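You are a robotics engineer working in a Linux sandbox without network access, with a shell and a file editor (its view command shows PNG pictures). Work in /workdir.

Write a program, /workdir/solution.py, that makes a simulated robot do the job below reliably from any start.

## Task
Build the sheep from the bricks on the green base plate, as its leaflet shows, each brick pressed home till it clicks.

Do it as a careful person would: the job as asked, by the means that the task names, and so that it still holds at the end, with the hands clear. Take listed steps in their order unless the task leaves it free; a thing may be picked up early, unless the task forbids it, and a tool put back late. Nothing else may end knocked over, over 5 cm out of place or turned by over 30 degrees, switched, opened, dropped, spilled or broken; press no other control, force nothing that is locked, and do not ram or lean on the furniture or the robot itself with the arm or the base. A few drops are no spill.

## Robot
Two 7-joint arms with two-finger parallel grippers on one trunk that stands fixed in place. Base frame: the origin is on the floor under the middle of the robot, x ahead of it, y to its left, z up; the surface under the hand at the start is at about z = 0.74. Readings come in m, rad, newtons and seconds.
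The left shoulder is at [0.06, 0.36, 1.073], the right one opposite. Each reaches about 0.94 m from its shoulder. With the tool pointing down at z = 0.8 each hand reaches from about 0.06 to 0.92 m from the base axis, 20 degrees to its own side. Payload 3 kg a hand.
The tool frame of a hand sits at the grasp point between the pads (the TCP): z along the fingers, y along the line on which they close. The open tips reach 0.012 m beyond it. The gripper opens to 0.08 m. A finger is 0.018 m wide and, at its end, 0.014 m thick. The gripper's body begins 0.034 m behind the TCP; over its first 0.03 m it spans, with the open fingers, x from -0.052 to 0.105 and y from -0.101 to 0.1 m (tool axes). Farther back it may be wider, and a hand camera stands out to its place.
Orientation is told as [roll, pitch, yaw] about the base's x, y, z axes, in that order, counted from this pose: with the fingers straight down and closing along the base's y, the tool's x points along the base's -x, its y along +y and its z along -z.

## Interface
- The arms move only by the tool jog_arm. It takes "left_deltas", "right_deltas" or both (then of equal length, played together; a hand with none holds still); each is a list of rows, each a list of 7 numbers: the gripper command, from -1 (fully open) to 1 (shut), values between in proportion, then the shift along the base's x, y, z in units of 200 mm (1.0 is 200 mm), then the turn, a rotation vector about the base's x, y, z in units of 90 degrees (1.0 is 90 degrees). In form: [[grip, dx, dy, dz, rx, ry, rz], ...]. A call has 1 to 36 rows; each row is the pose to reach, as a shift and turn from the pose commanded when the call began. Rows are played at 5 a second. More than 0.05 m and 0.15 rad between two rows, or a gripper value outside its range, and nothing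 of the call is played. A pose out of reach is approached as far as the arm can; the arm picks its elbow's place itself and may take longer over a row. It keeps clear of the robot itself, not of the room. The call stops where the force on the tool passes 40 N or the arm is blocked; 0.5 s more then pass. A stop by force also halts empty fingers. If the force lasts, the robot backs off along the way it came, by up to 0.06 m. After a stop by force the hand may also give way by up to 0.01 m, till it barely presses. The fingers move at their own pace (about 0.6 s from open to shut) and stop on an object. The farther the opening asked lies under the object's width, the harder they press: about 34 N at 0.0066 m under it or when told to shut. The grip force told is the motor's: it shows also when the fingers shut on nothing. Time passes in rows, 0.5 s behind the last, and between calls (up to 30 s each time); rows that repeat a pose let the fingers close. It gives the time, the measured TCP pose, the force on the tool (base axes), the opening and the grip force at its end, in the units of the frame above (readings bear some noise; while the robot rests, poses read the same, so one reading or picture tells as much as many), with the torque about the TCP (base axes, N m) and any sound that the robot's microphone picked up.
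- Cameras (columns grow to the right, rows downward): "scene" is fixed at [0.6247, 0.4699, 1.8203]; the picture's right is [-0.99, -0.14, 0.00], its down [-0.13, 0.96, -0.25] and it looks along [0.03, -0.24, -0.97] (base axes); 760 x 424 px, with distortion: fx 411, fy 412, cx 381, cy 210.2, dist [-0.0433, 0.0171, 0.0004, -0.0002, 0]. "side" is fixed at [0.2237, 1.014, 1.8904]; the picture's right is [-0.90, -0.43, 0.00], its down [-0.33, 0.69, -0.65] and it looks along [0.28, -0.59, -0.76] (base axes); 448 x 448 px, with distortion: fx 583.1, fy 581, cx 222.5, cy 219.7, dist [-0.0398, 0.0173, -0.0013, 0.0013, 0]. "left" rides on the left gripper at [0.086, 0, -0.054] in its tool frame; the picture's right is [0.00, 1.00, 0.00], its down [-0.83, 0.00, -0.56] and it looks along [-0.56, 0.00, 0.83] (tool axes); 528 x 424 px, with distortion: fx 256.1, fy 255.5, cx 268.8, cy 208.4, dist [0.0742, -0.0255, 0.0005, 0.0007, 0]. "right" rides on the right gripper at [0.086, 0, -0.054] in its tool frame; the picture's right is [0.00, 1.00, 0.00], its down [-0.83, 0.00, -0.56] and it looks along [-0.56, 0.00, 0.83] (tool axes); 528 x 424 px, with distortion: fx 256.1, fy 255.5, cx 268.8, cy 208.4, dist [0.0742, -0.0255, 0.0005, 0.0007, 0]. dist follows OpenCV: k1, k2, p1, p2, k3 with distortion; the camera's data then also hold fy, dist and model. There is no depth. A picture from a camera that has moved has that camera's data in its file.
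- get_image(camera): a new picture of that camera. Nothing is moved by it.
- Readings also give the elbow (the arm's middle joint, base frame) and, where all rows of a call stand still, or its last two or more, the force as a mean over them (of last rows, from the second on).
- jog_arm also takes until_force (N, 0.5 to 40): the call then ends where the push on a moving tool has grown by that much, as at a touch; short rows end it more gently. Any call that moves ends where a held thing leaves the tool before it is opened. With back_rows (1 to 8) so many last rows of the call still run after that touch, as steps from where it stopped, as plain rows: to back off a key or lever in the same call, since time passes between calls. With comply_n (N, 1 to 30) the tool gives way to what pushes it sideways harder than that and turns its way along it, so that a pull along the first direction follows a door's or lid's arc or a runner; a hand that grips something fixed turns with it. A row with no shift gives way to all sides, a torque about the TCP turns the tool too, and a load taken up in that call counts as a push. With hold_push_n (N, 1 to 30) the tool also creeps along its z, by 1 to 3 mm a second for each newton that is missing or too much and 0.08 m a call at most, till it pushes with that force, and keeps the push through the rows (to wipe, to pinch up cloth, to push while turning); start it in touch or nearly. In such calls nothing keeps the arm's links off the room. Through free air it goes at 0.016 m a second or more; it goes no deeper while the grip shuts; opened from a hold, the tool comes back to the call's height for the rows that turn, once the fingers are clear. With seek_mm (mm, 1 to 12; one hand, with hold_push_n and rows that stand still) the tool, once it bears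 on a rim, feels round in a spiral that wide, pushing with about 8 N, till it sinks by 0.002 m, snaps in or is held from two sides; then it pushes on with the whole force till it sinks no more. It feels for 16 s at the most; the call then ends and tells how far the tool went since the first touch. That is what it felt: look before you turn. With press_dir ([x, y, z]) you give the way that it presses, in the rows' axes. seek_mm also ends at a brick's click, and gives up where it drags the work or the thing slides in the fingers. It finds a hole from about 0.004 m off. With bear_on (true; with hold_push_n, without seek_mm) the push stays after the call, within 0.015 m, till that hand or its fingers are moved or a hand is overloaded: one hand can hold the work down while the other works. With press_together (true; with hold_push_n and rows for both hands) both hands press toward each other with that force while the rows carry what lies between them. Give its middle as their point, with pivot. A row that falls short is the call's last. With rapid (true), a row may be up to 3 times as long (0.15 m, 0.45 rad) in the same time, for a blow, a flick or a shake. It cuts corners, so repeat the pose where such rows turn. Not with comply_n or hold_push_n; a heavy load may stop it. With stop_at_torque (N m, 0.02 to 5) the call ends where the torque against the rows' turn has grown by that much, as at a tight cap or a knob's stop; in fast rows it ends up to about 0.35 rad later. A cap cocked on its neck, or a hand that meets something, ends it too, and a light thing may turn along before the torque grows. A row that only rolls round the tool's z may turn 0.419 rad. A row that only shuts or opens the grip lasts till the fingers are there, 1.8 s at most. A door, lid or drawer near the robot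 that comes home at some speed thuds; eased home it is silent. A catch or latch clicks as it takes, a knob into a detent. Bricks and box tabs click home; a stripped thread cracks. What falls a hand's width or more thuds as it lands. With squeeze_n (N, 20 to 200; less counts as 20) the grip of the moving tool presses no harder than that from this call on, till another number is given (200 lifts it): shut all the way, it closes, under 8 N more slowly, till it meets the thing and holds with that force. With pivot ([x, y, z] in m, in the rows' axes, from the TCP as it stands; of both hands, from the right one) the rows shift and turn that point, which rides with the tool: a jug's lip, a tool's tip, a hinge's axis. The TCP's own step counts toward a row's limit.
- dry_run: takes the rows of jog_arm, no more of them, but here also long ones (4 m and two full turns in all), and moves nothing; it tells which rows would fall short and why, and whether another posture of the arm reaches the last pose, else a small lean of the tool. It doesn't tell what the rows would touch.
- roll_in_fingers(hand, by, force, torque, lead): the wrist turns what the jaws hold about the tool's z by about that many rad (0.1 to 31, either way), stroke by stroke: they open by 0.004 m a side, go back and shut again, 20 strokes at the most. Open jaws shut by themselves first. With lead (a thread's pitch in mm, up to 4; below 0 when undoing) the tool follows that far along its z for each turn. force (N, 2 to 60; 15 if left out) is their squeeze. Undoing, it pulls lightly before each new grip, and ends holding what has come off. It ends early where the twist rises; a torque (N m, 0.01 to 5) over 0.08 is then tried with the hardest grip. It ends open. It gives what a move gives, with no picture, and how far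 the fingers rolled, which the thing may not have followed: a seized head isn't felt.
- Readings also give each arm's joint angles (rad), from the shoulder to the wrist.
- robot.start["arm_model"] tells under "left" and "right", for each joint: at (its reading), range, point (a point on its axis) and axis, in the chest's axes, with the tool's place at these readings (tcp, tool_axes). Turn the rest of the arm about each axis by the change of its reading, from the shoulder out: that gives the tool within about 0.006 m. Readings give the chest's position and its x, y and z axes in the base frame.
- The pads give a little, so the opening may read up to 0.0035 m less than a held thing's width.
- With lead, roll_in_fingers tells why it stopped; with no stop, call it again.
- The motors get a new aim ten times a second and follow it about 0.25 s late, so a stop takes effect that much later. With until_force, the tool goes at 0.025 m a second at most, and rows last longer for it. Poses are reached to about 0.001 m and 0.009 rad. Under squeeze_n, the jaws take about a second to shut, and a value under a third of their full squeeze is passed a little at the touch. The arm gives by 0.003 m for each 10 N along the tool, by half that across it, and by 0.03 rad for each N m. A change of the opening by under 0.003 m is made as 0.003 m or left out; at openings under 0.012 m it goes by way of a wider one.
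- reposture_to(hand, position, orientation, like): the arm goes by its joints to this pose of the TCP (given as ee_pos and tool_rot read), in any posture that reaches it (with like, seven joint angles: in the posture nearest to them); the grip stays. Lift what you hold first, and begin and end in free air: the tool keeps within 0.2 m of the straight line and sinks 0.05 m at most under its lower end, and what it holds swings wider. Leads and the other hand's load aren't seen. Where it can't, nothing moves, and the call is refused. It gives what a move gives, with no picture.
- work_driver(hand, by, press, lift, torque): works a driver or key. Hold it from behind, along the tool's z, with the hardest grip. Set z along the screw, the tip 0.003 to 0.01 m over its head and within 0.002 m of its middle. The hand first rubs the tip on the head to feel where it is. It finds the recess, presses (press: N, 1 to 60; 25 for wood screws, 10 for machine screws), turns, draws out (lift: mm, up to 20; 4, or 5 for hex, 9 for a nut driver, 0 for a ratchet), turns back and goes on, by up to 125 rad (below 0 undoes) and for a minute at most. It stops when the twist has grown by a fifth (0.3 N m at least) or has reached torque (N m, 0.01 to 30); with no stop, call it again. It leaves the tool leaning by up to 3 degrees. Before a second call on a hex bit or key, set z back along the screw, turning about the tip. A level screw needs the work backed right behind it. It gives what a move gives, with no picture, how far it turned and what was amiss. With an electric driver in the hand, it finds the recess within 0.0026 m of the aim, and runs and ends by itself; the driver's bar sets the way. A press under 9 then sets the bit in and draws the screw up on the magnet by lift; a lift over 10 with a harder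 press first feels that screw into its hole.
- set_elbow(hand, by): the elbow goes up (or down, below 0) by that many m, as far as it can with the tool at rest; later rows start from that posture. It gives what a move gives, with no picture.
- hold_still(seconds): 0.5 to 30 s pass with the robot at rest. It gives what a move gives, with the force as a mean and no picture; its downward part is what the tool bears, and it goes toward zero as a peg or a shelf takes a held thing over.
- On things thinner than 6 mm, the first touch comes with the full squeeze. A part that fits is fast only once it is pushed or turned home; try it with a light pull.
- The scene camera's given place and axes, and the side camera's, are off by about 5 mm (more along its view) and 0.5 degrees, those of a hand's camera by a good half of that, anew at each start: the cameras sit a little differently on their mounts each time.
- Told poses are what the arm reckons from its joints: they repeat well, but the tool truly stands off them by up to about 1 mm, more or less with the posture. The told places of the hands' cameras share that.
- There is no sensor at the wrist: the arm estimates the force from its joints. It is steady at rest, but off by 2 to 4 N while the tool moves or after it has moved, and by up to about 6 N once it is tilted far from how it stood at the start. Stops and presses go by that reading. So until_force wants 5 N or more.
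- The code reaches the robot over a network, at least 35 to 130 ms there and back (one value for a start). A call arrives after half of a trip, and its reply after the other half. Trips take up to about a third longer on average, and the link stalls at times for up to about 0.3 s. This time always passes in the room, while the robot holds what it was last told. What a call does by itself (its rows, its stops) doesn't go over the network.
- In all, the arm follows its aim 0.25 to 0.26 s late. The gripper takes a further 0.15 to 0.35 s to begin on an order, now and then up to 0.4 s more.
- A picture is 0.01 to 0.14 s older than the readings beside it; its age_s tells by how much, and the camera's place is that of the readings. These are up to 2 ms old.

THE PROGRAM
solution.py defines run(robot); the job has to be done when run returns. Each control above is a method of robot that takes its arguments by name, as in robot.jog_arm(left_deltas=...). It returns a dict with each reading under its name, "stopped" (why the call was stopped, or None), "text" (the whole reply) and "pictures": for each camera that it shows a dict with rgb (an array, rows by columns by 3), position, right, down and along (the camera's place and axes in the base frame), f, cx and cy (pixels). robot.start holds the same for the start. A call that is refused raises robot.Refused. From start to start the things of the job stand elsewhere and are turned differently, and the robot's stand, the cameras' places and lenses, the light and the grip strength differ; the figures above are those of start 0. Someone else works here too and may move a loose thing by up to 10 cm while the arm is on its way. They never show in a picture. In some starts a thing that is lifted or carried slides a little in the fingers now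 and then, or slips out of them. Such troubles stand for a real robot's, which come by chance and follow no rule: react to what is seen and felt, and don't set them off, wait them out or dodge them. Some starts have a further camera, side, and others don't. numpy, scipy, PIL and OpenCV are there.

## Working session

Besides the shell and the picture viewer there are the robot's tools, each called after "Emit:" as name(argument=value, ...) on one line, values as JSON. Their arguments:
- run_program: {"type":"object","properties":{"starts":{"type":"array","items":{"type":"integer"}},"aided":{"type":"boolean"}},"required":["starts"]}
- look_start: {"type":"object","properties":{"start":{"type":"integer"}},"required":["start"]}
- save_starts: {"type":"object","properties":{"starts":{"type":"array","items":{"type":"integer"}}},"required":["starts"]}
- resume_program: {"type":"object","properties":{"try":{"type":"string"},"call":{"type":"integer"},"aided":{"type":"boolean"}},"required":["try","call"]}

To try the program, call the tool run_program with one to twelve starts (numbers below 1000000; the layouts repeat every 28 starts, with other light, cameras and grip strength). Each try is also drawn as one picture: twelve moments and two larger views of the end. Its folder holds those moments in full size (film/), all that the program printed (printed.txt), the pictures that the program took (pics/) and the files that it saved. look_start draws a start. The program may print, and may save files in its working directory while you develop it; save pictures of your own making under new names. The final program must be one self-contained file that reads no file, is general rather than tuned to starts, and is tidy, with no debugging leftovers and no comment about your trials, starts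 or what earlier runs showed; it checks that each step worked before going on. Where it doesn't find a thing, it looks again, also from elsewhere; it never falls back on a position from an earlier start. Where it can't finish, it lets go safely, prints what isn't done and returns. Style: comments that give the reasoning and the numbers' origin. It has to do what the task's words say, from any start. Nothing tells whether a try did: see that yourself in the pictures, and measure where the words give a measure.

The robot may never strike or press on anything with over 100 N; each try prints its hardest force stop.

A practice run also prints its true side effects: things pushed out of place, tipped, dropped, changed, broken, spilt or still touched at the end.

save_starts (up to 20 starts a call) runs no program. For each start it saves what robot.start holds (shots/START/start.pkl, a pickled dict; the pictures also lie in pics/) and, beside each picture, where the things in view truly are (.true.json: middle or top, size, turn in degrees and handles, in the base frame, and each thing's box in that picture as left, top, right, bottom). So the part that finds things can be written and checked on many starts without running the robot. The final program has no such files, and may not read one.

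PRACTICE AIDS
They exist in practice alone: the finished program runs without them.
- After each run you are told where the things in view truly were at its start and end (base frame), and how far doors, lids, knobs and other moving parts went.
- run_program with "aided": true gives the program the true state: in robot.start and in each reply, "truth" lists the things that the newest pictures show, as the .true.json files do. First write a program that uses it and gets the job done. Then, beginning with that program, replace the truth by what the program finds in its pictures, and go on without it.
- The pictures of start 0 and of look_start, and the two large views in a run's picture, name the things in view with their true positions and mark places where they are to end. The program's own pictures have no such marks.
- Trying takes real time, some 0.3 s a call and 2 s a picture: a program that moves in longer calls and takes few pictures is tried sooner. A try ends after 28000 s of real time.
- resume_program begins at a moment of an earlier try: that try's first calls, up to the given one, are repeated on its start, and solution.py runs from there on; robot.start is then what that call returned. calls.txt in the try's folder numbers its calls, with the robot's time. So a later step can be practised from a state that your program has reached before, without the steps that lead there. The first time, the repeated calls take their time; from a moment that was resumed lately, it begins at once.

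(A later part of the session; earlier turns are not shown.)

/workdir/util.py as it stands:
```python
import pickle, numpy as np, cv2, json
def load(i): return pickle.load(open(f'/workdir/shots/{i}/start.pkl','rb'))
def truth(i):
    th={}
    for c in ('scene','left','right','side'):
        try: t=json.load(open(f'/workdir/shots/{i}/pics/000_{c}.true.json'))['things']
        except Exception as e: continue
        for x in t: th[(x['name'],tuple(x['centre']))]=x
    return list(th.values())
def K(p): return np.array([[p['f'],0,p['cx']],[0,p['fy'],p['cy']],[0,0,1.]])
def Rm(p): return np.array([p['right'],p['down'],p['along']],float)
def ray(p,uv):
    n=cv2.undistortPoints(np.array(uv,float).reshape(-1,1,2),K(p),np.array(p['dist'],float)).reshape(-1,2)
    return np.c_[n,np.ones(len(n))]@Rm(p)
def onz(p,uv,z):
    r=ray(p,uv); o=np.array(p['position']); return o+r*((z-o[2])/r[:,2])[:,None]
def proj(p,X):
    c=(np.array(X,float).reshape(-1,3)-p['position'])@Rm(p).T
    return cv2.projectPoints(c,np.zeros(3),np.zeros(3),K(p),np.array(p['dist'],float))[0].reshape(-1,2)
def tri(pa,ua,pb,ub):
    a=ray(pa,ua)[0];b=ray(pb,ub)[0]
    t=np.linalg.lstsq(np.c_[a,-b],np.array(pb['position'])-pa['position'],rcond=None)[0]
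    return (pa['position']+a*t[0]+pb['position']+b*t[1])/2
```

```bash
cd /workdir && cat src/a_geom.py src/b_view.py src/c_hand.py
```

```text
"""Build the leaflet's sheep from loose bricks on the green base plate.

Studs take a brick only within about 0.8 mm, so all is measured from near by with the
hands' cameras, by laying models of the bricks on the edges in their pictures. After a
survey of the table, each brick in the leaflet's order is looked at from above, picked,
looked at again together with the plate, and pressed down till it clicks. Whatever goes
otherwise raises a Snag: the robot then looks at what has changed, gathers a brick that
has fallen, and begins that step afresh.
"""

import contextlib
import functools
import itertools
import re

import cv2
import numpy as np
from scipy.spatial import ConvexHull
from scipy.spatial.transform import Rotation

# ----------------------------------------------------------------------------
# Frames (4 x 4 matrices; metres and radians throughout)
# ----------------------------------------------------------------------------


def frame(xyz=(0, 0, 0), turn=(0, 0, 0)):
    """A frame from its origin and a rotation vector."""
    t = np.eye(4)
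    t[:3, :3] = cv2.Rodrigues(np.array(turn, float))[0]
    t[:3, 3] = xyz
    return t


def flat(x, y, z, yaw):
    return frame((x, y, z), (0, 0, yaw))


def inverse(t):
    r = np.eye(4)
    r[:3, :3] = t[:3, :3].T
    r[:3, 3] = -t[:3, :3].T @ t[:3, 3]
    return r


def apply(t, points):
    return np.asarray(points) @ t[:3, :3].T + t[:3, 3]


def rotvec(t):
    return Rotation.from_matrix(t[:3, :3]).as_rotvec()


def yaw_of(t):
    return np.arctan2(t[1, 0], t[0, 0])


def wrap(angle, period=2 * np.pi):
    return (angle + period / 2) % period - period / 2


def raised(t, height):
    return frame((0, 0, height)) @ t


def box(x, y, z):
    """Corners of a box from its (low, high) extents."""
    return np.array(list(itertools.product(x, y, z)), float)


class Solid:
    """A convex body: its corners and the planes that bound it."""

    def __init__(self, corners, planes=None):
        self.corners = np.asarray(corners, float)
        if planes is None:
            planes = np.unique(ConvexHull(self.corners).equations.round(7), axis=0)
        self.planes = planes

    def moved(self, t):
        return Solid(apply(t, self.corners), self.planes @ inverse(t))

    def surface(self, spacing):
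        """Points spread over its faces."""
        axes = [np.linspace(low, high, int((high - low) / spacing) + 2)
                for low, high in zip(self.corners.min(axis=0), self.corners.max(axis=0))]
        grid = np.stack(np.meshgrid(*axes), axis=-1).reshape(-1, 3)
        return np.vstack([self.corners, grid[np.abs(self.depth(grid)) < spacing / 3]])

    def lift_needed(self, points, margin):
        """How far the points must rise to pass over the body, grown by margin."""
        low, high = self.corners.min(axis=0) - margin, self.corners.max(axis=0) + margin
        points = points[(points < high).all(axis=1) & (points[:, :2] > low[:2]).all(axis=1)]
        planes = self.planes[self.planes[:, 2] > -0.01]
        within = margin - points @ planes[:, :3].T - planes[:, 3]
        return (within / np.maximum(planes[:, 2], 1e-6)).min(axis=1).max(initial=0.0)

    def heights_at(self, x, y):
        """Where a plumb line enters the body from below, and where it leaves it."""
        planes = self.planes[np.abs(self.planes[:, 2]) > 0.01]
        z = -planes @ (x, y, 0, 1) / planes[:, 2]
        return z[planes[:, 2] < 0].max(), z[planes[:, 2] > 0].min()

    def depth(self, points):
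        """How deep each point lies inside the body; below 0 outside."""
        return -(points @ self.planes[:, :3].T + self.planes[:, 3]).max(axis=-1)

    def hides(self, points, eye, margin):
        """Which points the body, grown by margin, hides from the eye."""
        out = points @ self.planes[:, :3].T + self.planes[:, 3] - margin
        rate = (eye - points) @ self.planes[:, :3].T
        cross = -out / np.where(np.abs(rate) < 1e-12, 1e-12, rate)
        enter = np.where(rate < 0, cross, 0).max(axis=1)
        leave = np.where(rate >= 0, cross, 1).min(axis=1)
        return np.maximum(enter, 0) < leave


# ----------------------------------------------------------------------------
# The bricks
# ----------------------------------------------------------------------------

TABLE = 0.74          # the height of its top
PITCH = 0.016         # from stud to stud
LAYER = 0.0064        # a plate's height; a brick has three
PLAY = 0.00027        # a bevelled wall shows this far inside the stud grid
STUD_HEIGHT = 0.004
STUD_RADIUS = 0.0047
HOLE_RADIUS = 0.00285
SLOPE_LIP = 0.007     # the upright strip at the foot of a slope


class Model:
    """Bodies, studs and the edges a camera can see, in a frame of their own.

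    Each row of edges is one sample: its point, its tangent, and 1 if the edge is
    known to be darker on its inner side, as the rim of a stud's hole is.
    """

    def __init__(self, solids, studs, edges):
        self.solids, self.studs, self.edges = solids, studs, edges

    def moved(self, t):
        edges = np.c_[apply(t, self.edges[:, :3]), self.edges[:, 3:6] @ t[:3, :3].T, self.edges[:, 6]]
        return Model([s.moved(t) for s in self.solids], apply(t, self.studs), edges)

    def __add__(self, other):
        return Model(self.solids + other.solids, np.vstack([self.studs, other.studs]),
                     np.vstack([self.edges, other.edges]))

    def seen_edges(self, eye, blockers=()):
        """The edge samples in sight of the eye; blockers are other solids."""
        edges = self.edges
        for solids, margin in ((self.solids, -0.00015), (blockers, 0.0005)):
            for solid in solids:
                edges = edges[~solid.hides(edges[:, :3], eye, margin)]
        # A stud's hole shows only from above it.
        sight = eye - edges[:, :3]
        shown = (edges[:, 6] == 0) | (sight[:, 2] > 0.15 * np.linalg.norm(sight, axis=1))
        edges, sight = edges[shown], sight[shown]
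        # A stud hides a point if the line of sight passes it below its top.
        if len(self.studs) and len(edges) and sight[:, 2].min() > 0:
            run = sight[:, None, :2] / sight[:, None, 2:]
            away = self.studs[None] - edges[:, None, :3]
            rise = (away[..., :2] * run).sum(-1) / np.maximum((run ** 2).sum(-1), 1e-9)
            top = away[..., 2] + STUD_HEIGHT
            rise = np.clip(rise, np.maximum(away[..., 2], 0), top)
            miss = np.linalg.norm(away[..., :2] - run * rise[..., None], axis=-1)
            edges = edges[~((miss < STUD_RADIUS + 0.0003) & (top > 0.0005)).any(axis=1)]
        return edges


def line_samples(a, b, dark=False):
    """A sample each millimetre, sparing the corners, where edges meet."""
    a, b = np.array(a, float), np.array(b, float)
    length = np.linalg.norm(b - a)
    along = np.arange(0.001, length - 0.0008, 0.001)[:, None]
    way = (b - a) / length
    return np.c_[a + along * way, np.tile([*way, dark], (len(along), 1))]


def circle_samples(middle, radius, count, dark=False):
    angle = (np.arange(count) + 0.5) * 2 * np.pi / count
    cos, sin, zero = np.cos(angle), np.sin(angle), np.zeros(count)
    return np.c_[middle + radius * np.c_[cos, sin, zero], -sin, cos, zero, zero + dark]


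class Shape:
    """A kind of brick. Its frame sits in the middle of its underside, x along
    its length; a slope falls toward +x."""

    def __init__(self, long, wide, layers, form="box"):
        self.form, self.height, self.thin = form, layers * LAYER, layers == 1
        self.half = np.array([long, wide]) * PITCH / 2 - PLAY
        self.size = np.array([*2 * self.half, self.height + STUD_HEIGHT])
        self.middle = np.array([0, 0, self.size[2] / 2])
        # The turn after which the shape looks the same again.
        self.period = 2 * np.pi / (1 if form == "slope" else 4 if long == wide else 2)
        (hx, hy), h = self.half, self.height
        columns = (np.arange(long) - (long - 1) / 2) * PITCH
        rows = (np.arange(wide) - (wide - 1) / 2) * PITCH
        if form == "round":
            edges = [circle_samples((0, 0, z), hx, 96) for z in (0, h)]
            corners = np.vstack([circle_samples((0, 0, z), hx, 24)[:, :3] for z in (0, h)])
        else:
            side = [(-hx, 0), (hx, 0), (hx, h), (-hx, h)]
            if form == "slope":
                side[2:3] = [(hx, SLOPE_LIP), (0, h)]
                columns = columns[:1]
            corners = [(x, y, z) for x, z in side for y in (-hy, hy)]
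            edges = [line_samples((x, -hy, z), (x, hy, z)) for x, z in side]
            for (x0, z0), (x1, z1) in zip(side, side[1:] + side[:1]):
                edges += [line_samples((x0, y, z0), (x1, y, z1)) for y in (-hy, hy)]
        studs = np.array([(x, y, h) for x in columns for y in rows])
        edges += [circle_samples(s + (0, 0, STUD_HEIGHT), HOLE_RADIUS, 16, True) for s in studs]
        self.model = Model([Solid(corners)], studs, np.vstack(edges))
        ring = np.vstack([circle_samples((0, 0, z), STUD_RADIUS, 8)[:, :3]
                          for z in (0, STUD_HEIGHT)])
        self.outlines = [self.model.solids[0].corners] + [s + ring for s in studs]
        self.hull = Solid(np.vstack(self.outlines))
        self.skin = self.hull.surface(0.006)

    def between_walls(self, axis):
        """The part that lies between two opposite faces, where jaws can hold it. From
        front to back, that is no more of a slope than the strip at its foot."""
        extents = [(-self.half[0], self.half[0]), (-self.half[1], self.half[1]), (0, self.height)]
        if self.form == "slope" and axis == 0:
            extents[2] = (0, SLOPE_LIP)
        if self.form == "slope" and axis == 2:
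            extents[0] = (-self.half[0], 0)
        return Solid(box(*extents))


BASE = Shape(10, 6, 1)
SHAPES = {
    "2x2 brick": Shape(2, 2, 3), "2x3 brick": Shape(3, 2, 3), "2x4 brick": Shape(4, 2, 3),
    "1x2 brick": Shape(2, 1, 3), "slope": Shape(2, 2, 3, "slope"),
    "round brick": Shape(2, 2, 3, "round"), "2x2 plate": Shape(2, 2, 1),
    "2x4 plate": Shape(4, 2, 1), "2x6 plate": Shape(6, 2, 1), "1x4 plate": Shape(4, 1, 1),
}


class Step:
    """One brick of the leaflet and its seat in the base plate's frame. Where it
    goes in beside another, aside is the way that leads off that one."""

    def __init__(self, colour, shape, x, y, layer, quarter_turns=0, aside=(0, 0)):
        self.kind, self.shape = (colour, shape), SHAPES[shape]
        self.name, self.aside = f"{colour} {shape}", np.array([*aside, 0.0])
        self.seat = flat(x * PITCH, y * PITCH, (1 + layer) * LAYER, quarter_turns * np.pi / 2)

    def studs_under(self, studs):
        """Those of the studs that this brick sits on."""
        local = np.abs(apply(inverse(self.seat), studs))
        return studs[(local < [*self.shape.half, 0.001]).all(axis=1)]


# The leaflet's steps 2 to 10, in its order (step 1 is the base plate). A brick's
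# middle is counted in studs from the plate's middle, x toward the sheep's head,
# and its underside in plate heights above the plate.
SHEEP = [
    Step("black", "2x2 brick", -2, 0, 0),                      # 2: hind legs
    Step("black", "2x2 brick", 2, 0, 0),                       #    forelegs
    Step("white", "2x6 plate", 0, 0, 3),                       # 3: belly
    Step("white", "2x4 brick", -2, 0, 4),                      # 4: lower body
    Step("white", "2x4 brick", 2, 0, 4, aside=(1, 0)),
    Step("white", "slope", -3, 0, 7, 2),                       # 5: rump
    Step("white", "2x4 brick", 0, 0, 7, aside=(1, 0)),         #    upper body
    Step("white", "2x2 brick", 3, 0, 7, aside=(1, 0)),
    Step("white", "2x4 plate", 0, 0, 10),                      # 6: back
    Step("red", "2x2 plate", 3, 0, 10, aside=(1, 0)),          #    collar
    Step("black", "2x3 brick", 3.5, 0, 11),                    # 7: head
    Step("black", "1x4 plate", 2.5, 0, 14, 1),                 # 8: ears
    Step("black", "slope", 4, 0, 14, aside=(1, 0)),            #    face
    Step("white", "1x2 brick", 2.5, 0, 15, 1, aside=(-1, 0)),  # 9: tuft
    Step("yellow", "round brick", -4, -2, 0, aside=(0, -1)),   # 10: by the rump
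]
KINDS = sorted({step.kind for step in SHEEP})
# BUILT[n] is the base plate with the first n bricks on it.
BUILT = list(itertools.accumulate((step.shape.model.moved(step.seat) for step in SHEEP),
                                  initial=BASE.model))


# ----------------------------------------------------------------------------
# The hand (tool axes: z along the fingers, y across the jaws, the camera at +x)
# ----------------------------------------------------------------------------

TIP = 0.012           # the fingertips reach this far beyond the tool's origin
FULL_OPENING = 0.08
# The gripper's body, the camera, the box opposite it, and the wrist.
HAND_BODY = np.vstack([Solid(box(*extents)).surface(0.01) for extents in (
    ((-0.025, 0.025), (-0.101, 0.101), (-0.115, -0.034)),
    ((0.025, 0.105), (-0.017, 0.017), (-0.095, -0.054)),
    ((-0.052, -0.025), (-0.017, 0.017), (-0.095, -0.054)),
    ((-0.06, 0.06), (-0.06, 0.06), (-0.25, -0.115)))])


def finger_solids(opening):
    """Each finger as its pad and the shank that flares out above it."""
    solids = []
    for side in (-1, 1):
        y = side * (opening / 2 + np.array([0, 0.0145, 0.006, 0.011, 0.027]))
        solids.append(Solid(box((-0.009, 0.009), y[:2], (-0.007, TIP))))
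        solids.append(Solid(np.vstack([box((-0.009, 0.009), (y[2], y[1]), (-0.006,)),
                                       box((-0.011, 0.011), y[3:], (-0.022, -0.04))])))
    return solids


@functools.lru_cache(maxsize=64)
def hand_points(opening):
    """Points all over the hand, to test it against what stands on the table."""
    return np.vstack([HAND_BODY, *(finger.surface(0.005) for finger in finger_solids(opening))])


def pad_edges(opening):
    """The outline of the dark rubber pads as the hand's camera sees it, run round
    anticlockwise. The sizes are measured on the gripper."""
    half, top, end = 0.009, -0.006, 0.0089
    edges = []
    for side in (-1, 1):
        inner, back, side_back = side * (opening / 2 + np.array([0.002, 0.0085, 0.0094]))
        for a, b in (((half, inner, end), (half, side_back, end)),
                     ((half, side_back, end), (half, side_back, top)),
                     ((half, back, top), (-half, back, top)),
                     ((-half, back, top), (-half, inner, top))):
            edges.append(line_samples(*(a, b)[::-side], dark=True))
    return np.vstack(edges)


# ----------------------------------------------------------------------------
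# Pictures, and fitting models to their edges
# ----------------------------------------------------------------------------


class View:
    """A picture with its camera's frame (x right, y down, z along the view)."""

    def __init__(self, picture, tool, mount, opening):
        self.tool, self.camera = tool, tool @ mount
        self.fingers = [solid.moved(tool) for solid in finger_solids(opening)]
< truncated lines 339-494 >
...(0, 0, yaw)) @ pose
    moved[:3, 3] = pose[:3, 3] + (x, y, 0)
    return moved


def fit_on_table(view, model, pose, shift=0.003, turn=0.05, blockers=()):
    """Refine the pose of a thing that lies on the table; gives it and its quality."""
    pixel = np.linalg.norm(view.eye - pose[:3, 3]) / view.focal[0]
    size = np.linalg.norm(model.edges[:, :2], axis=1).max()
    grid = steps_within(shift, max(pixel, shift / 8))
    turned = [slid(pose, 0, 0, yaw) for yaw in steps_within(turn, max(pixel / size, turn / 6))]
    shifts = np.zeros((len(grid) ** 2, 4, 4))
    shifts[:, :2, 3] = list(itertools.product(grid, grid))
    pose = best_pose(view, view.edges_of(model, pose, blockers),
                     (np.array(turned)[:, None] + shifts).reshape(-1, 4, 4))
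    back = inverse(view.camera)
    x, quality = fit_edges([(view, view.edges_of(model, pose, blockers),
                             lambda x: back @ slid(pose, *x))], (0.005, 0.005, 0.2))
    return slid(pose, *x), quality


def fit_in_space(views, model, pose, spread, blockers=(), **options):
    """Refine a pose in all six ways; spread holds three shifts and three turns."""
    x, quality = fit_edges([(view, view.edges_of(model, pose, blockers),
                             lambda x, seen=inverse(view.camera) @ pose: seen @ frame(x[:3], x[3:]))
                            for view in views], spread, **options)
    return pose @ frame(x[:3], x[3:]), quality


def told_camera(picture):
    u, _, vt = np.linalg.svd(np.array([picture[k] for k in ("right", "down", "along")]).T)
    camera = np.eye(4)
    camera[:3, :3], camera[:3, 3] = u @ vt, picture["position"]
    return camera


def fit_mount(view, opening):
    """Where the camera truly sits on the hand, from where it sees the pads.

    Its told place is off by some 3 mm and 0.3 degrees. The pads fix it best right
    between the jaws, which is where it matters. Gives the mount and its quality.
    """
    edges, grid = pad_edges(opening), steps_within(0.011, 0.0008)
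    shifts = np.tile(np.eye(4), (len(grid) ** 3, 1, 1))
    shifts[:, :3, 3] = list(itertools.product(grid, grid, grid))
    seen = inverse(view.camera) @ best_pose(view, edges, view.tool @ shifts)
    x, quality = fit_edges([(view, edges, lambda x: frame(x[:3], x[3:]) @ seen)],
                           [0.003] * 6)
    return inverse(frame(x[:3], x[3:]) @ seen), quality


def level_mount(view, opening, model, plate):
    """A better mount from the pads and the base plate together. The plate is
    wide and lies at a known height, so it tells the distance that the pads can't."""
    seen, lying = inverse(view.camera) @ view.tool, inverse(view.tool)
    x, _ = fit_edges([(view, pad_edges(opening), lambda x: seen @ frame(x[:3], x[3:6])),
                      (view, view.edges_of(model, plate),
                       lambda x: seen @ frame(x[:3], x[3:6]) @ lying @ slid(plate, *x[6:]))],
                     [0.003] * 6 + [0.005, 0.005, 0.1])
    return inverse(seen @ frame(x[:3], x[3:6]))


# ----------------------------------------------------------------------------
# Moving a hand. Its pose is (x, y, z, yaw, tilt): the jaws always stay level,
# and a tilt above 0 swings the camera up, so that it looks more steeply down.
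# ----------------------------------------------------------------------------

UP = np.array([0, 0, 1.0, 0, 0])
JAW_ROOM = 0.008  # the jaws open this much wider than a brick
EMPTY = 0.004     # jaws that have shut this far hold nothing
UPPER_ARM, FOREARM = 0.327, 0.393  # from joint to joint, by the arm's model


class Snag(Exception):
    """Something went otherwise than planned, so the step must be begun afresh."""


class Stopped(Snag):
    """The hand has met something."""


class OutOfReach(Snag):
    """The arm has fallen short of a pose."""


class Lost(Snag):
    """A brick lies in some unknown way near a spot; with None for that, anywhere."""

    def __init__(self, step, spot, how):
        super().__init__(f"the {step.name} {how}")
        self.step, self.spot = step, spot


def tool_frame(pose):
    return flat(*pose[:4]) @ frame(turn=(0, pose[4], 0)) @ np.diag([-1.0, 1, -1, 1])


def pose_of(tool):
    yaw = np.arctan2(-tool[0, 1], tool[1, 1])
    forward = tool[0, 2] * np.cos(yaw) + tool[1, 2] * np.sin(yaw)
    return np.array([*tool[:3, 3], yaw, np.arctan2(-forward, -tool[2, 2])])


def pose_bringing(held, target):
    """The hand's pose that brings a brick, held thus in the tool's frame, to the target."""
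    pose = pose_of(target @ inverse(held))
    pose[:3] += target[:3, 3] - (tool_frame(pose) @ held)[:3, 3]
    return pose


def jaw_width(shape, held):
    """The width of a brick between the jaws, as held in the tool's frame."""
    return shape.size[np.abs(held[1, :3]).argmax()]


def squared(shape, lying):
    """How a brick is held, in the tool's frame, once the jaws have shut on it as it
    lay: they turn it till its walls are flat on the pads, and centre it."""
    line = lying[1, :3]
    axis = np.abs(line).argmax()
    wall = lying[:3, :3] @ (line * ((1, 1, 0) if shape.form == "round" and axis < 2 else np.eye(3)[axis]))
    turn = np.cross(wall, (0, 1, 0))
    held = frame(turn=turn * np.arctan2(np.linalg.norm(turn), wall[1]) / max(np.linalg.norm(turn), 1e-9)) @ lying
    held[1, 3] -= apply(held, shape.middle)[1]
    return held


def is_near(pose, other, shift, turn):
    return (np.abs(pose - other) < [shift] * 3 + [turn] * 2).all()


def between(start, goal, count):
    """Even steps from start to goal, without the start."""
    return np.linspace(start, goal, int(np.ceil(max(count, 1))) + 1)[1:]


class Hand:
    """One arm with its gripper and camera. While it holds a brick, load is that
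    brick's step and held its pose in the tool's frame."""

    def __init__(self, robot, side):
        self.robot, self.side = robot, side
        model = robot.start["arm_model"][side]
        self.shoulder = np.add(model["point"][0], robot.start["chest position"])
        # The last joint turns 164 degrees either way from this yaw (counted from
        # the direction in which the arm points).
        self.middle_yaw = np.mean(model["range"][6]) * np.sign(model["axis"][6][2])
        self.easy_joints = robot.start[f"{side}_joint angles"]
        self.sounds, self.load, self.held, self.unreached = [], None, None, []
        self.note(robot.start)
        self.aim, self.commanded, self.asked_opening = self.pose, self.tool, self.opening
        self.mount = inverse(self.tool) @ told_camera(robot.start["pictures"][side])
        self.calibrated = self.levelled = self.stuck = False
        self.bias = np.zeros(2)  # how far seats prove to lie off where they are seen: ahead, left

    def note(self, reply):
        turn = Rotation.from_euler("xyz", reply[f"{self.side}_tool_rot"]).as_rotvec()
        self.tool = frame(reply[f"{self.side}_ee_pos"], turn) @ tool_frame(np.zeros(5))
        self.pose = self.unwound(pose_of(self.tool))
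        self.opening = reply[f"{self.side}_opening"]
        _, _, self.upper_arm_roll, _, self.forearm_roll, *_ = reply[f"{self.side}_joint angles"]
        self.force = np.array(reply[f"{self.side}_contact_force"])
        self.sounds += re.findall("click|pop", str(reply.get("heard", "")))

    def polar(self, pose):
        """A pose as (radius, bearing, z, twist, tilt) about the shoulder; the twist
        tells how far the wrist stands from the middle of its range."""
        x, y = pose[:2] - self.shoulder[:2]
        bearing = np.arctan2(y, x)
        return np.array([np.hypot(x, y), bearing, pose[2],
                         wrap(pose[3] - bearing - self.middle_yaw), pose[4]])

    def from_polar(self, polar):
        radius, bearing, z, twist, tilt = polar
        x, y = self.shoulder[:2] + radius * np.array([np.cos(bearing), np.sin(bearing)])
        return np.array([x, y, z, bearing + self.middle_yaw + twist, tilt])

    def unwound(self, pose):
        """The same pose with its yaw counted as the wrist must turn to get there."""
        return self.from_polar(self.polar(pose))

    def reaches(self, pose, spare=0.0):
        """Whether the arm can take a pose with its elbow up. By its model the wrist's joint
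        lies 0.207 m behind the tool and 0.088 m aside, and gets 0.2 to 0.719 m from the shoulder."""
        axis = tool_frame(pose)[:3, 2]
        out = pose[:3] - 0.207 * axis - self.shoulder
        aside = out - axis * (out @ axis)
        wrist = out - 0.088 * aside / np.linalg.norm(aside)
        stretch = np.linalg.norm(wrist)
        # Swung in by more than 1.1 rad, the elbow comes too near the trunk.
        inward = -np.sign(self.shoulder[1]) * np.arctan2(wrist[1], wrist[0])
        if inward > 1.1 or not 0.215 + spare < stretch < 0.712 - spare:
            return False
        # The forearm's axis is kinked by 0.21 rad against the line from the elbow.
        dip = np.arcsin(-wrist[2] / stretch) + 0.21 + np.arccos(
            (FOREARM ** 2 + stretch ** 2 - UPPER_ARM ** 2) / (2 * FOREARM * stretch))
        forearm = flat(0, 0, 0, np.arctan2(wrist[1], wrist[0])) @ frame(turn=(0, dip, 0))
        _, swerve, rise = axis @ forearm[:3, :3]
        # The wrist lifts the fingers 0.58 rad out of that line at most. It can point them
        # sideways only while they hang below it, or it flips over; and that twists the tool.
        return (rise < 0.48 - 3 * spare and abs(swerve) < 0.2 + 2 * max(0.1 - rise, 0)
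                and abs(self.polar(pose)[3] + 1.2 * swerve) < 2.65 - 5 * spare
                and not any(is_near(self.unwound(pose), other, 0.02, 0.15) for other in self.unreached))

    def row(self, shift, turn):
        """A row of jog_arm, which counts in units of 0.2 m and 90 degrees."""
        grip = float(np.clip(1 - 2 * self.asked_opening / FULL_OPENING, -1, 1))
        return [grip, *np.divide(shift, 0.2), *np.divide(turn, np.pi / 2)]

    def play(self, poses, **options):
        """Run through poses and come to rest at the last; raises Snag if stopped."""
        # 16 rows turn by less than half a turn, so their rotation vectors never wrap.
        for first in range(0, len(poses), 16):
            part, back = np.array(poses[first:first + 16]), inverse(self.commanded)
            # The robot keeps its commanded pose to 0.1 mm and 1 mrad. Finer poses would be
            # rounded there, and from call to call the two accounts would drift apart.
            part[:, :3] = part[:, :3].round(4)
            part[:, 3:] += wrap(part[:, 3:]).round(3) - wrap(part[:, 3:])
            rows = [self.row(pose[:3] - self.commanded[:3, 3], rotvec(tool_frame(pose) @ back))
                    for pose in [*part, part[-1]]]
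            try:
                reply = self.robot.jog_arm(**{f"{self.side}_deltas": rows}, **options)
            except self.robot.Refused as refusal:
                raise OutOfReach(f"a move of the {self.side} arm was refused") from refusal
            self.note(reply)
            short = next((key for key in reply if "out of reach" in key), None)
            trouble = reply["stopped"] or short
            self.stuck |= bool(short)
            self.aim = self.pose if trouble else part[-1]
            self.commanded = self.tool if trouble else tool_frame(self.aim)
            if self.load and ("left the tool" in str(trouble) or self.opening < EMPTY):
                step, self.load = self.load, None
                raise Lost(step, self.pose[:3], "has slipped out of the fingers")
            if trouble:
                raise (OutOfReach if short else Stopped)(f"the {self.side} arm stopped: {trouble}")

    def sweep(self, poses):
        """Run through poses in free air. Left to itself the arm lets its elbow wander
        round, and in the end jams its shoulder; so the elbow is set upright on the way."""
        for first in range(0, len(poses), 16):
            self.play(poses[first:first + 16])
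            if abs(self.upper_arm_roll) > 0.4:
                with contextlib.suppress(self.robot.Refused):
                    self.note(self.robot.set_elbow(hand=self.side, by=0.2))

    @property
    def tangled(self):
        """Whether the arm has fallen short of a pose, is wound up, or has its jaws off level."""
        return (self.stuck or abs(self.upper_arm_roll) > 1.4 or abs(self.forearm_roll) > 2
                or abs(self.commanded[2, 1]) > 0.05)

    def untangle(self, goal):
        """Rise as the hand stands, draw back toward a pose high up, and only there let
        the joints swing round to the posture that they had at the start."""
        rise = np.array([0, 0, 0.12])
        with contextlib.suppress(self.robot.Refused):
            for way, stride in ((rise, 0.02), (goal[:3] - self.pose[:3] - rise, 0.04)):
                rows = [self.row(shift, (0, 0, 0)) for shift in between(0 * way, way, np.linalg.norm(way) / stride)]
                self.note(self.robot.jog_arm(**{f"{self.side}_deltas": rows}))
            self.note(self.robot.reposture_to(hand=self.side, position=list(goal[:3]), like=self.easy_joints,
                                              orientation=[0, goal[4], wrap(goal[3])]))
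        self.aim, self.commanded, self.stuck = self.pose, self.tool, False

    def move(self, goal, stride=0.04, **options):
        """Go straight to a pose."""
        way = self.unwound(goal) - self.aim
        count = max(np.linalg.norm(way[:3]) / stride, np.linalg.norm(way[3:]) / 0.12)
        self.play(between(self.aim, self.aim + way, count), **options)

    def set_opening(self, opening):
        self.asked_opening = opening
        self.play([self.aim] * 3)

    def lower(self, goal):
        """Go down to a pose, or till something is touched; tells whether it got there."""
        with contextlib.suppress(Stopped):
            self.move(goal, 0.004, until_force=12)
        return self.pose[2] < goal[2] + 0.002

    def let_go(self, opening):
        """Open the jaws so wide, and rise clear of what they held."""
        self.load = None
        self.set_opening(min(opening, FULL_OPENING))
        self.move(self.aim + 0.04 * UP, 0.01)

    def look(self):
        picture = self.robot.get_image(camera=self.side)["pictures"][self.side]
        if not self.calibrated and self.opening > FULL_OPENING - 0.002:
            mount, quality = fit_mount(View(picture, self.tool, self.mount, self.opening), self.opening)
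            if quality > 0.6:
                self.mount, self.calibrated = mount, True
        view = View(picture, self.tool, self.mount, self.opening)
        if self.load:
            view.carried = [self.load.shape.hull.moved(self.tool @ self.held)]
        return view

    def points(self):
        """Points all over the hand and what it holds, in the tool's frame."""
        points = hand_points(round(max(self.opening, self.asked_opening), 3))
        if self.load:
            points = np.vstack([points, apply(self.held, self.load.shape.skin)])
        return points
```

```bash
cd /workdir && sed -n 128,158p src/f_plan.py; echo -------; sed -n 252,268p src/g_job.py; echo ------; cat src/d_find.py
```

```text
        if along and offset < 0.005:
            continue
        x, y, _ = body.corners.mean(axis=0) + along * offset * ahead
        foot, top = body.heights_at(x, y)
        foot = max(foot, top - 0.03)
        for hand, tilt, askew, higher in itertools.product(hands, tilts, askews, [0] + [0.001, 0.005] * brick.stray):
            pose = np.array([x, y, foot + higher + grip_height(top - foot, tilt), yaw + askew, tilt])
            if higher < top - foot - 0.005 and hand.reaches(pose, UTMOST):
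                grasp = Grasp(hand, brick, pose)
                righting = righting_tilt(grasp.held)
                left_over = abs(righting - np.clip(righting, *LAYING_TILTS))
                # A brick is best rolled onto its long side, and a plate tipped over its end.
                if left_over > 1 and axis == (0 if brick.shape.thin else 1):
                    left_over += 0.3
                effort = (abs(tilt) + 3 * abs(askew) + 2 * slant + 10 * abs(along) * offset + 50 * higher
                          + 3 * left_over + 3 * (axis == 2)
                          + 0.8 * (brick.shape.form == "slope" and axis == 0) + 0.2 * hands.index(hand)
                          + 0.05 * abs(hand.polar(pose)[3] - hand.polar(hand.pose)[3]))
                grasps.append((effort, grasp))
    return [grasp for _, grasp in sorted(grasps, key=lambda pair: pair[0])]


def first_possible(grasps, obstacles):
    """The first of the grasps that has room and reach to spare, else the first that just does."""
    return next((grasp for margin, spare in ((ROOMY, 0), (TIGHT, 0), (TIGHT, UTMOST))
                 for grasp in grasps if grasp.possible(obstacles, margin, spare)), None)


def dragging_way(hands, brick, obstacles):
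    """For a brick that the jaws can't get round: a hand, its pose with the shut fingertips
    on the brick, and a shift that draws the brick nearer. None if there is no such way."""
-------
        hand.lower(pose)
        trace_hand(hand, 'laid')  #DEV
        hand.let_go(hand.opening + 2 * JAW_ROOM)
        if laid.stray:
            raise Lost(step, laid.place, "had to be let go leaning")
        self.table.bricks.append(laid.stood_up())

    def shift(self, brick, step):
        """Move a brick to a better place; tells whether it could be got at."""
        if not self.fetching_grasp(brick, step):
            return False
        self.pick(self.hover(brick, step, self.fetching_grasp), step)
        self.lay_down(self.active)
        return True

    def drag(self, brick):
        """Draw a brick into the open under the fingertips; tells whether there was a way."""
------


# ----------------------------------------------------------------------------
# Finding bricks in a picture
# ----------------------------------------------------------------------------

# Colours that can't be told apart pixel by pixel go together.
FAMILIES = (("red",), ("yellow",), ("black", "white"))


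def silhouette(view, bodies, grow=0):
    """The pixels that convex bodies cover, each given by its corners."""
    mask = np.zeros(view.image.shape[:2], np.uint8)
    for corners in bodies:
        local = apply(inverse(view.camera), corners)
        if local[:, 2].min() > 0.005:
            ring = cv2.convexHull(np.clip(view.pixels(local), -2000, 2000).astype(np.float32))
            cv2.fillConvexPoly(mask, np.round(ring * 16).astype(np.int32), 1, shift=4)
    return grown(mask, grow)


def grown(mask, by):
    kernel = cv2.getStructuringElement(cv2.MORPH_ELLIPSE, (2 * abs(by) + 1,) * 2)
    return (cv2.dilate if by > 0 else cv2.erode)(mask.astype(np.uint8), kernel) > 0


class Colours:
    """A picture's pixels sorted by colour.

    Light and colour cast change from picture to picture, so each pixel is held
    against the table round it, in logarithms: its lightness, blue against red, and
    green against both. A shadow changes the first alone. On the blue-grey table,
    white and black read about -0.3 in blue, wood -0.8, red and yellow -1.5. In green,
    red reads -0.55, yellow +0.35 and the base plate +0.7.
    """

    def __init__(self, view, hidden, likely_table):
        red, green, blue = np.log(cv2.GaussianBlur(view.image, (0, 0), 0.7) + 6).transpose(2, 0, 1)
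        shades = np.dstack([(red + green + blue) / 3, blue - red, green - (red + blue) / 2])
        sample = likely_table & ~hidden
        usual = np.median(shades[sample if sample.sum() > 2000 else ~hidden], axis=0)
        coarse, shown = shades[::4, ::4], ~hidden[::4, ::4]
        table = usual
        for _ in range(3):
            off = coarse - table
            near = shown & (np.hypot(off[..., 1], off[..., 2]) < 0.12) & (np.abs(off[..., 0]) < 0.5)
            weight = near.astype(np.float32)
            total = cv2.GaussianBlur(coarse * weight[..., None], (0, 0), 8) + 0.01 * usual
            table = total / (cv2.GaussianBlur(weight, (0, 0), 8) + 0.01)[..., None]
        off = shades - cv2.resize(table, tuple(view.size))
        self.light, blue, green = off.transpose(2, 0, 1)
        thing = (np.hypot(blue, green) > 0.16) | (self.light > 0.45) | (self.light < -0.68)
        self.table = ~thing & ~hidden
        thing &= ~hidden
        grey, dark = (blue > -0.6) & (np.abs(green) < 0.3), self.light < -0.55
        self.masks = {"red": thing & (blue < -0.85) & (green < -0.28),
                      "yellow": thing & (blue < -0.95) & (green > 0.08),
                      "green": thing & (blue > -0.85) & (green > 0.3),
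                      "black": thing & grey & dark,
                      "white": thing & grey & ~dark & (np.abs(green) < 0.08)}
        self.hidden = hidden

    def bare_share(self, outline):
        """How much of an outline shows bare table."""
        core = grown(outline, -1)
        return (core & self.table).sum() / max(core.sum(), 1)

    def prevails(self, colour, outline):
        """Whether a brick is of this colour. Glare whitens up to half of a black one."""
        core = grown(outline, -1) & ~self.hidden
        return (core & self.masks[colour]).sum() > (0.62 if colour == "white" else 0.35) * core.sum()


class Brick:
    """A brick as seen lying loose. Its distance tells from how far it was
    seen; it is doubtful once a closer look has failed to show it."""

    def __init__(self, kind, pose, distance=np.inf):
        self.kind, self.shape, self.pose = kind, SHAPES[kind[1]], pose
        self.distance, self.doubtful = distance, False
        self.place, self.hull = apply(pose, self.shape.middle), self.shape.hull.moved(pose)
        # A stray is one that doesn't stand on the table, studs up.
        self.stray = bool(pose[2, 2] < 0.995 or pose[2, 3] > TABLE + 0.004)

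    def stood_up(self):
        """The same brick, taken to stand flat on the table."""
        return Brick(self.kind, flat(*self.pose[:2, 3], TABLE, yaw_of(self.pose)), 0.25)

    def outline(self, view, grow=0):
        return silhouette(view, [apply(self.pose, body) for body in self.shape.outlines], grow)

    def overlaps(self, other):
        return any((np.abs(apply(inverse(a.pose), b.place)[:2]) < a.shape.half + 0.004).all()
                   for a, b in ((self, other), (other, self)))


def middle_of(blob):
    return np.argwhere(blob).mean(axis=0)[::-1]


def rough_poses(view, shape, merit, middle):
    """Poses of a shape whose outlines gather the most merit from the pixels near
    the middle of a blob, with that merit. A slope gets one for each quarter turn."""
    start = view.on_level(middle, TABLE + shape.height / 2)[0]
    pixel = np.linalg.norm(start - view.eye) / view.focal[0]
    # Worked at 1.5 mm a pixel at the finest.
    scale = min(1.0, pixel / 0.0015)
    half = int((np.linalg.norm(shape.half) + 0.08) / pixel * scale)
    window = cv2.warpAffine(merit, np.c_[np.eye(2) * scale, half - middle * scale], (2 * half,) * 2)

    def settled(pose):
        """Slide the outline that the shape has at a pose to where it gathers most."""
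        corners = (view.project(apply(pose, shape.hull.corners)) - middle) * scale
        low = np.floor(corners.min(axis=0))
        size = np.ceil(corners.max(axis=0) - low).astype(int) + 1
        if size.max() >= 2 * half:
            return -np.inf, pose
        stencil = np.zeros(size[::-1], np.float32)
        ring = cv2.convexHull((corners - low).astype(np.float32))
        cv2.fillConvexPoly(stencil, np.round(ring * 16).astype(np.int32), 1.0, shift=4)
        _, gain, _, at = cv2.minMaxLoc(cv2.matchTemplate(window, stencil, cv2.TM_CCORR))
        before, after = view.on_level(middle + np.array([low, np.subtract(at, half)]) / scale
                                      + (corners.mean(axis=0) - low) / scale, start[2])
        return gain / scale ** 2, slid(pose, *(after - before)[:2], 0)

    guesses = [settled(flat(*start[:2], TABLE, yaw)) for yaw in np.arange(0, shape.period - 0.01, np.radians(10))]
    sectors = 4 if shape.form == "slope" else 1
    best = [max(guesses[k * len(guesses) // sectors:(k + 1) * len(guesses) // sectors], key=lambda guess: guess[0])
            for k in range(sectors)]
    # Seen from near by, an outline changes as it slides, so it is drawn anew.
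    return [settled(settled(pose)[1]) for _, pose in best]


def best_brick(view, colours, blob, family):
    """The brick that best explains a blob, by its outline and by its edges."""
    area, guesses = blob.sum(), []
    for kind in KINDS:
        own = blob & colours.masks[kind[0]]
        if kind[0] in family and own.sum() > 0.15 * area:
            # Glare whitens a black slope and shade blackens a white wall, so the
            # family's other colour counts too. Bare table counts against.
            merit = (0.7 * blob + 0.3 * own - 1.0 * colours.table - 0.05).astype(np.float32)
            guesses += [(gain / area, kind, pose)
                        for gain, pose in rough_poses(view, SHAPES[kind[1]], merit, middle_of(blob))]
    best, best_score, most = None, 0, max((guess[0] for guess in guesses), default=0)
    for gain, kind, pose in guesses:
        if gain < most - 0.15:
            continue
        shape = SHAPES[kind[1]]
        turn = np.pi / 4 if shape.form == "round" else 0.18
        pose, quality = fit_on_table(view, shape.model, pose, 0.004, turn)
        brick = Brick(kind, pose, np.linalg.norm(pose[:3, 3] - view.eye))
        outline = brick.outline(view)
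        bare = colours.bare_share(outline)
        score = quality + (outline & blob).sum() / area - 2 * bare
        brick.quality, brick.score = quality, score  #DEV
        if quality > GOOD_FIT and bare < 0.15 and colours.prevails(kind[0], outline) and score > best_score:
            best, best_score = brick, score
    return best


def stands_free(view, colours, brick, explained):
    """Whether a brick is seen whole, and with nothing round it but the table and other
    bricks. That tells it from one in print, and from a piece of something else."""
    outline = brick.outline(view)
    ring = grown(outline, 7) & ~grown(outline, 3) & ~colours.hidden
    brick.more = round((ring & ~explained & colours.masks[brick.kind[0]]).sum() / max(ring.sum(), 1), 2)  #DEV
    brick.ring = round((ring & (colours.table | explained)).sum() / max(ring.sum(), 1), 2)  #DEV
    return (view.inside(view.project(brick.hull.corners), 7).all()
            and (outline & colours.hidden).sum() < 0.04 * outline.sum()
            and (ring & colours.table).sum() > 0.4 * ring.sum()
            and (ring & (colours.table | explained)).sum() > 0.88 * ring.sum())


def find_bricks(view, colours, known):
    """The bricks in a picture, leaving out blobs that lie within the known pixels."""
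    found = []
    for family in FAMILIES:
        rest = np.any([colours.masks[colour] for colour in family], axis=0)
        # A blob of several bricks gives them up one by one.
        for _ in range(3):
            count, labels = cv2.connectedComponents(grown(grown(rest, -2), 2).astype(np.uint8))
            rest = np.zeros_like(rest)
            for blob in (labels == k for k in range(1, count)):
                distance = np.linalg.norm(view.on_level(middle_of(blob), TABLE)[0] - view.eye)
                area = (blob & ~known).sum() * (distance / view.focal[0]) ** 2
                # The smallest brick shows 5 square cm, and a few together 150.
                if distance > 0.7 or not 0.00025 < area < 0.015:
                    continue
                brick = best_brick(view, colours, blob, family)
                if brick:
                    found.append(brick)
                    rest |= blob & ~brick.outline(view, 2)
    explained = np.any([known, *(brick.outline(view, 2) for brick in found)], axis=0)
    return [brick for brick in found if stands_free(view, colours, brick, explained)]


def fit_plate(view, colours, model, pose, shift=0.006, turn=0.05):
    """Refine the pose of the base plate with what is built on it; None if it isn't there.
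    Its studs also match a row off, so its outline must fit the green as well."""
    pose, _ = fit_on_table(view, model, pose, shift, turn, view.carried)
    # The arm's told height errs by up to 1 mm, which from near by would spoil the quality.
    _, quality = fit_in_space([view], model, pose, [0.001] * 6, view.carried)
    outline = silhouette(view, [apply(pose, BASE.hull.corners)])
    shown = outline & ~colours.hidden & ~silhouette(view, [apply(pose, s.corners) for s in model.solids[1:]], 3)
    # Seen flatter than about 25 degrees, the plate mirrors the light and looks like table.
    pixels = np.argwhere(shown)
    if len(pixels):
        way = view.on_level(pixels[:, ::-1], TABLE) - view.eye
        shown[tuple(pixels.T)] = -way[:, 2] > 0.4 * np.linalg.norm(way, axis=1)
    green = colours.masks["green"]
    within, beside = (green & shown).sum(), (green & grown(outline, 16) & ~grown(outline, 3)).sum()
    fit_plate.stats = (round(quality, 2), round((grown(colours.table, -4) & shown).sum() / max(shown.sum(), 1), 3), round(within / max(shown.sum(), 1), 2), round(beside / max(within, 1), 3))  #DEV
    # Patches of glare fit between the studs; true table is wider than that.
    bare = (grown(colours.table, -4) & shown).sum()
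    fits = bare < 0.02 * shown.sum() and within > 0.4 * shown.sum() and beside < 0.02 * within
    return pose if fits and quality > POOR_FIT else None


def find_plate(view, colours, model, yaw):
    """The pose of the base plate with what is built on it, or None. Of the two ways
    round that it can be taken, the one nearer to the given yaw is."""
    green = grown(grown(colours.masks["green"], -2), 2)
    merit = (green - 1.0 * colours.table - 0.05).astype(np.float32)
    count, labels = cv2.connectedComponents(grown(green, 12).astype(np.uint8))
    for blob in sorted((green & (labels == k) for k in range(1, count)), key=np.sum, reverse=True):
        for _, pose in rough_poses(view, BASE, merit, middle_of(blob)) if blob.sum() > 800 else ():
            pose = slid(pose, 0, 0, yaw + wrap(yaw_of(pose) - yaw, np.pi) - yaw_of(pose))
            pose = fit_plate(view, colours, model, pose, turn=0.1)
            if pose is not None and view.inside(view.project(apply(pose, BASE.hull.corners))).all():
                return pose
    return None
```

```bash
cd /workdir && ls runs/038_start184 | head -30; ls runs/038_start184 | wc -l; cat build.sh; cat dev.py; cat t_plan.py | head -40
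```

```text
calls.txt
film
film.png
joints.txt
log.txt
pics
printed.txt
solution.py
table.pkl
v001.pkl
v002.pkl
v003.pkl
v004.pkl
v005.pkl
v006.pkl
v007.pkl
v008.pkl
v009.pkl
v010.pkl
v011.pkl
v012.pkl
v013.pkl
v014.pkl
v015.pkl
v016.pkl
v017.pkl
v018.pkl
v019.pkl
v020.pkl
v021.pkl
120
#!/bin/bash
cd /workdir; cat src/*.py harness.py > main.py
if [ "$1" = final ]; then cat src/*.py | grep -v '#DEV$' > solution.py; else cp main.py solution.py; fi
if [ "$1" = prep ]; then echo "ONLY_PREPARE = True" >> solution.py; fi
import numpy as np, pickle
from scipy.spatial.transform import Rotation as Rot
R0=np.diag([-1.,1,-1])
def pose(r,h): return np.array(r[h+'_ee_pos']), Rot.from_euler('xyz',r[h+'_tool_rot']).as_matrix()@R0
def E(s,a): return Rot.from_euler(s,a,degrees=True).as_matrix()
STD={'stopped','text','clock','pictures','truth','chest position','chest axes'}
class D:
    def __init__(s,robot): s.robot=robot; s.r=robot.start; s.out=[]; s.g={'left':-1,'right':-1}; s.truth=robot.start.get('truth')
    def show(s,tag,h='left'):
        r=s.r
        print(tag,r['clock'],r['stopped'],r[h+'_ee_pos'],r[h+'_tool_rot'],'F',r[h+'_contact_force'],'T',r[h+'_ft_torque'],'o',r[h+'_opening'],r[h+'_grip_force'],{k:v for k,v in r.items() if k not in STD and not k.startswith(('left_','right_')) and 'joints allow' not in k})
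    def move(s,h,p=None,R=None,g=None,extra=1,step=0.04,tag='',**kw):
        p0,Ra=pose(s.r,h)
        if g is not None: s.g[h]=g
        d=np.zeros(3) if p is None else np.array(p)-p0; w=np.zeros(3) if R is None else Rot.from_matrix(R@Ra.T).as_rotvec()
        n=int(max(1,np.ceil(np.linalg.norm(d)/step),np.ceil(np.linalg.norm(w)/0.12)))
        rows=[[s.g[h],*(d*k/n/0.2),*(w*k/n/(np.pi/2))] for k in range(1,n+1)]
        rows+=[rows[-1]]*extra
        s.r=s.robot.jog_arm(**{h+'_deltas':rows},**kw)
        if tag: s.show(tag,h)
        return s.r
    def shot(s,c,tag=''):
        g=s.robot.get_image(camera=c); s.truth=g.get('truth'); s.out.append(dict(cam=c,pic=g['pictures'][c],r={k:v for k,v in s.r.items() if k not in('pictures','truth','text')},truth=s.truth,tag=tag))
    def save(s): pickle.dump(s.out,open('out.pkl','wb'))
# offline test of the planner with true layouts
from main import *
import util,sys,time
class R: pass
def setup(i):
    r=R(); r.start=util.load(i); job=Job(r); t=job.table
    for x in util.truth(i):
        k=kind_of(x['name']); p=flat(*x['centre'][:2],TABLE,np.radians(x['yaw']))
        if k[0]=='green': t.plate=slid(p,0,0,t.heading+wrap(yaw_of(p)-t.heading,np.pi)-yaw_of(p))
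        else: t.bricks.append(Brick(k,p,0.2))
    t.heights[:]=TABLE; t.heights[MAP_SPOTS[...,0]<0.27]+=0.04
    return job
def put(h,pose): h.pose=h.aim=h.unwound(pose); h.tool=tool_frame(pose)
def sim(job,first=0):
    t=job.table; out=[]; hi=[0]
    def go(h,goal):
        try:
            w=route(h,t,goal)
            if w is None: raise OutOfReach("no way")
            if h.load: hi.append(w[:,2].max()-TABLE)
        except Snag: out.append(f'NOROUTE {h.side} {h.pose.round(2)} {goal.round(2)}')
        put(h,goal)
    def grab(g,step):
        h=g.hand; h.opening=h.asked_opening=0.08; go(h,g.pose+HOVER*UP); put(h,g.pose); t.bricks.remove(g.brick); h.load,h.held=step,g.held; h.opening=g.width; h.asked_opening=0; return h
    def move(b,step,why):
        g=job.fetching_grasp(b,step)
        if not g: out.append(f'NOFETCH {step.name} {b.place[:2]}'); return False
        h=grab(g,step)
        try: pose,laid=laying_pose(h,*resting_place(h,job.builder,t))
        except Snag: out.append('NOPLACE'); h.load=None; return False
        go(h,pose+0.03*UP); h.load=None
        if laid.stray: out.append('STRAY')
        t.bricks.append(Brick(step.kind,flat(*laid.pose[:2,3],TABLE,yaw_of(laid.pose)))); out.append(f'{why}{h.side[0]}{np.degrees(g.pose[4]):.0f}/{np.degrees(wrap(yaw_of(tool_frame(g.pose)@g.held)-yaw_of(b.pose))):.0f}({step.name[-9:]}{"X" if abs(g.held[1,0])>0.9 else ""})'); return True
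    job.choose_heading(); out.append(f'H{np.degrees(t.heading):.0f}'); job.hands.sort(key=lambda hand: np.linalg.norm(t.plate[:3, 3] - hand.shoulder))
    for b in list(t.bricks):
        last=next((l for l in SHEEP[:0:-1] if l.kind==b.kind),None)
        if np.linalg.norm(b.place-t.plate[:3,3])<0.25 and not first_possible(direct_grasps(job.builder,t,b,last),t.obstacles(SHEEP.index(last),[])): move(b,last,'room:')
    for n,step in enumerate(SHEEP):
        t.built=n; bs=[b for b in t.bricks if b.kind==step.kind]
        if not bs: continue
```

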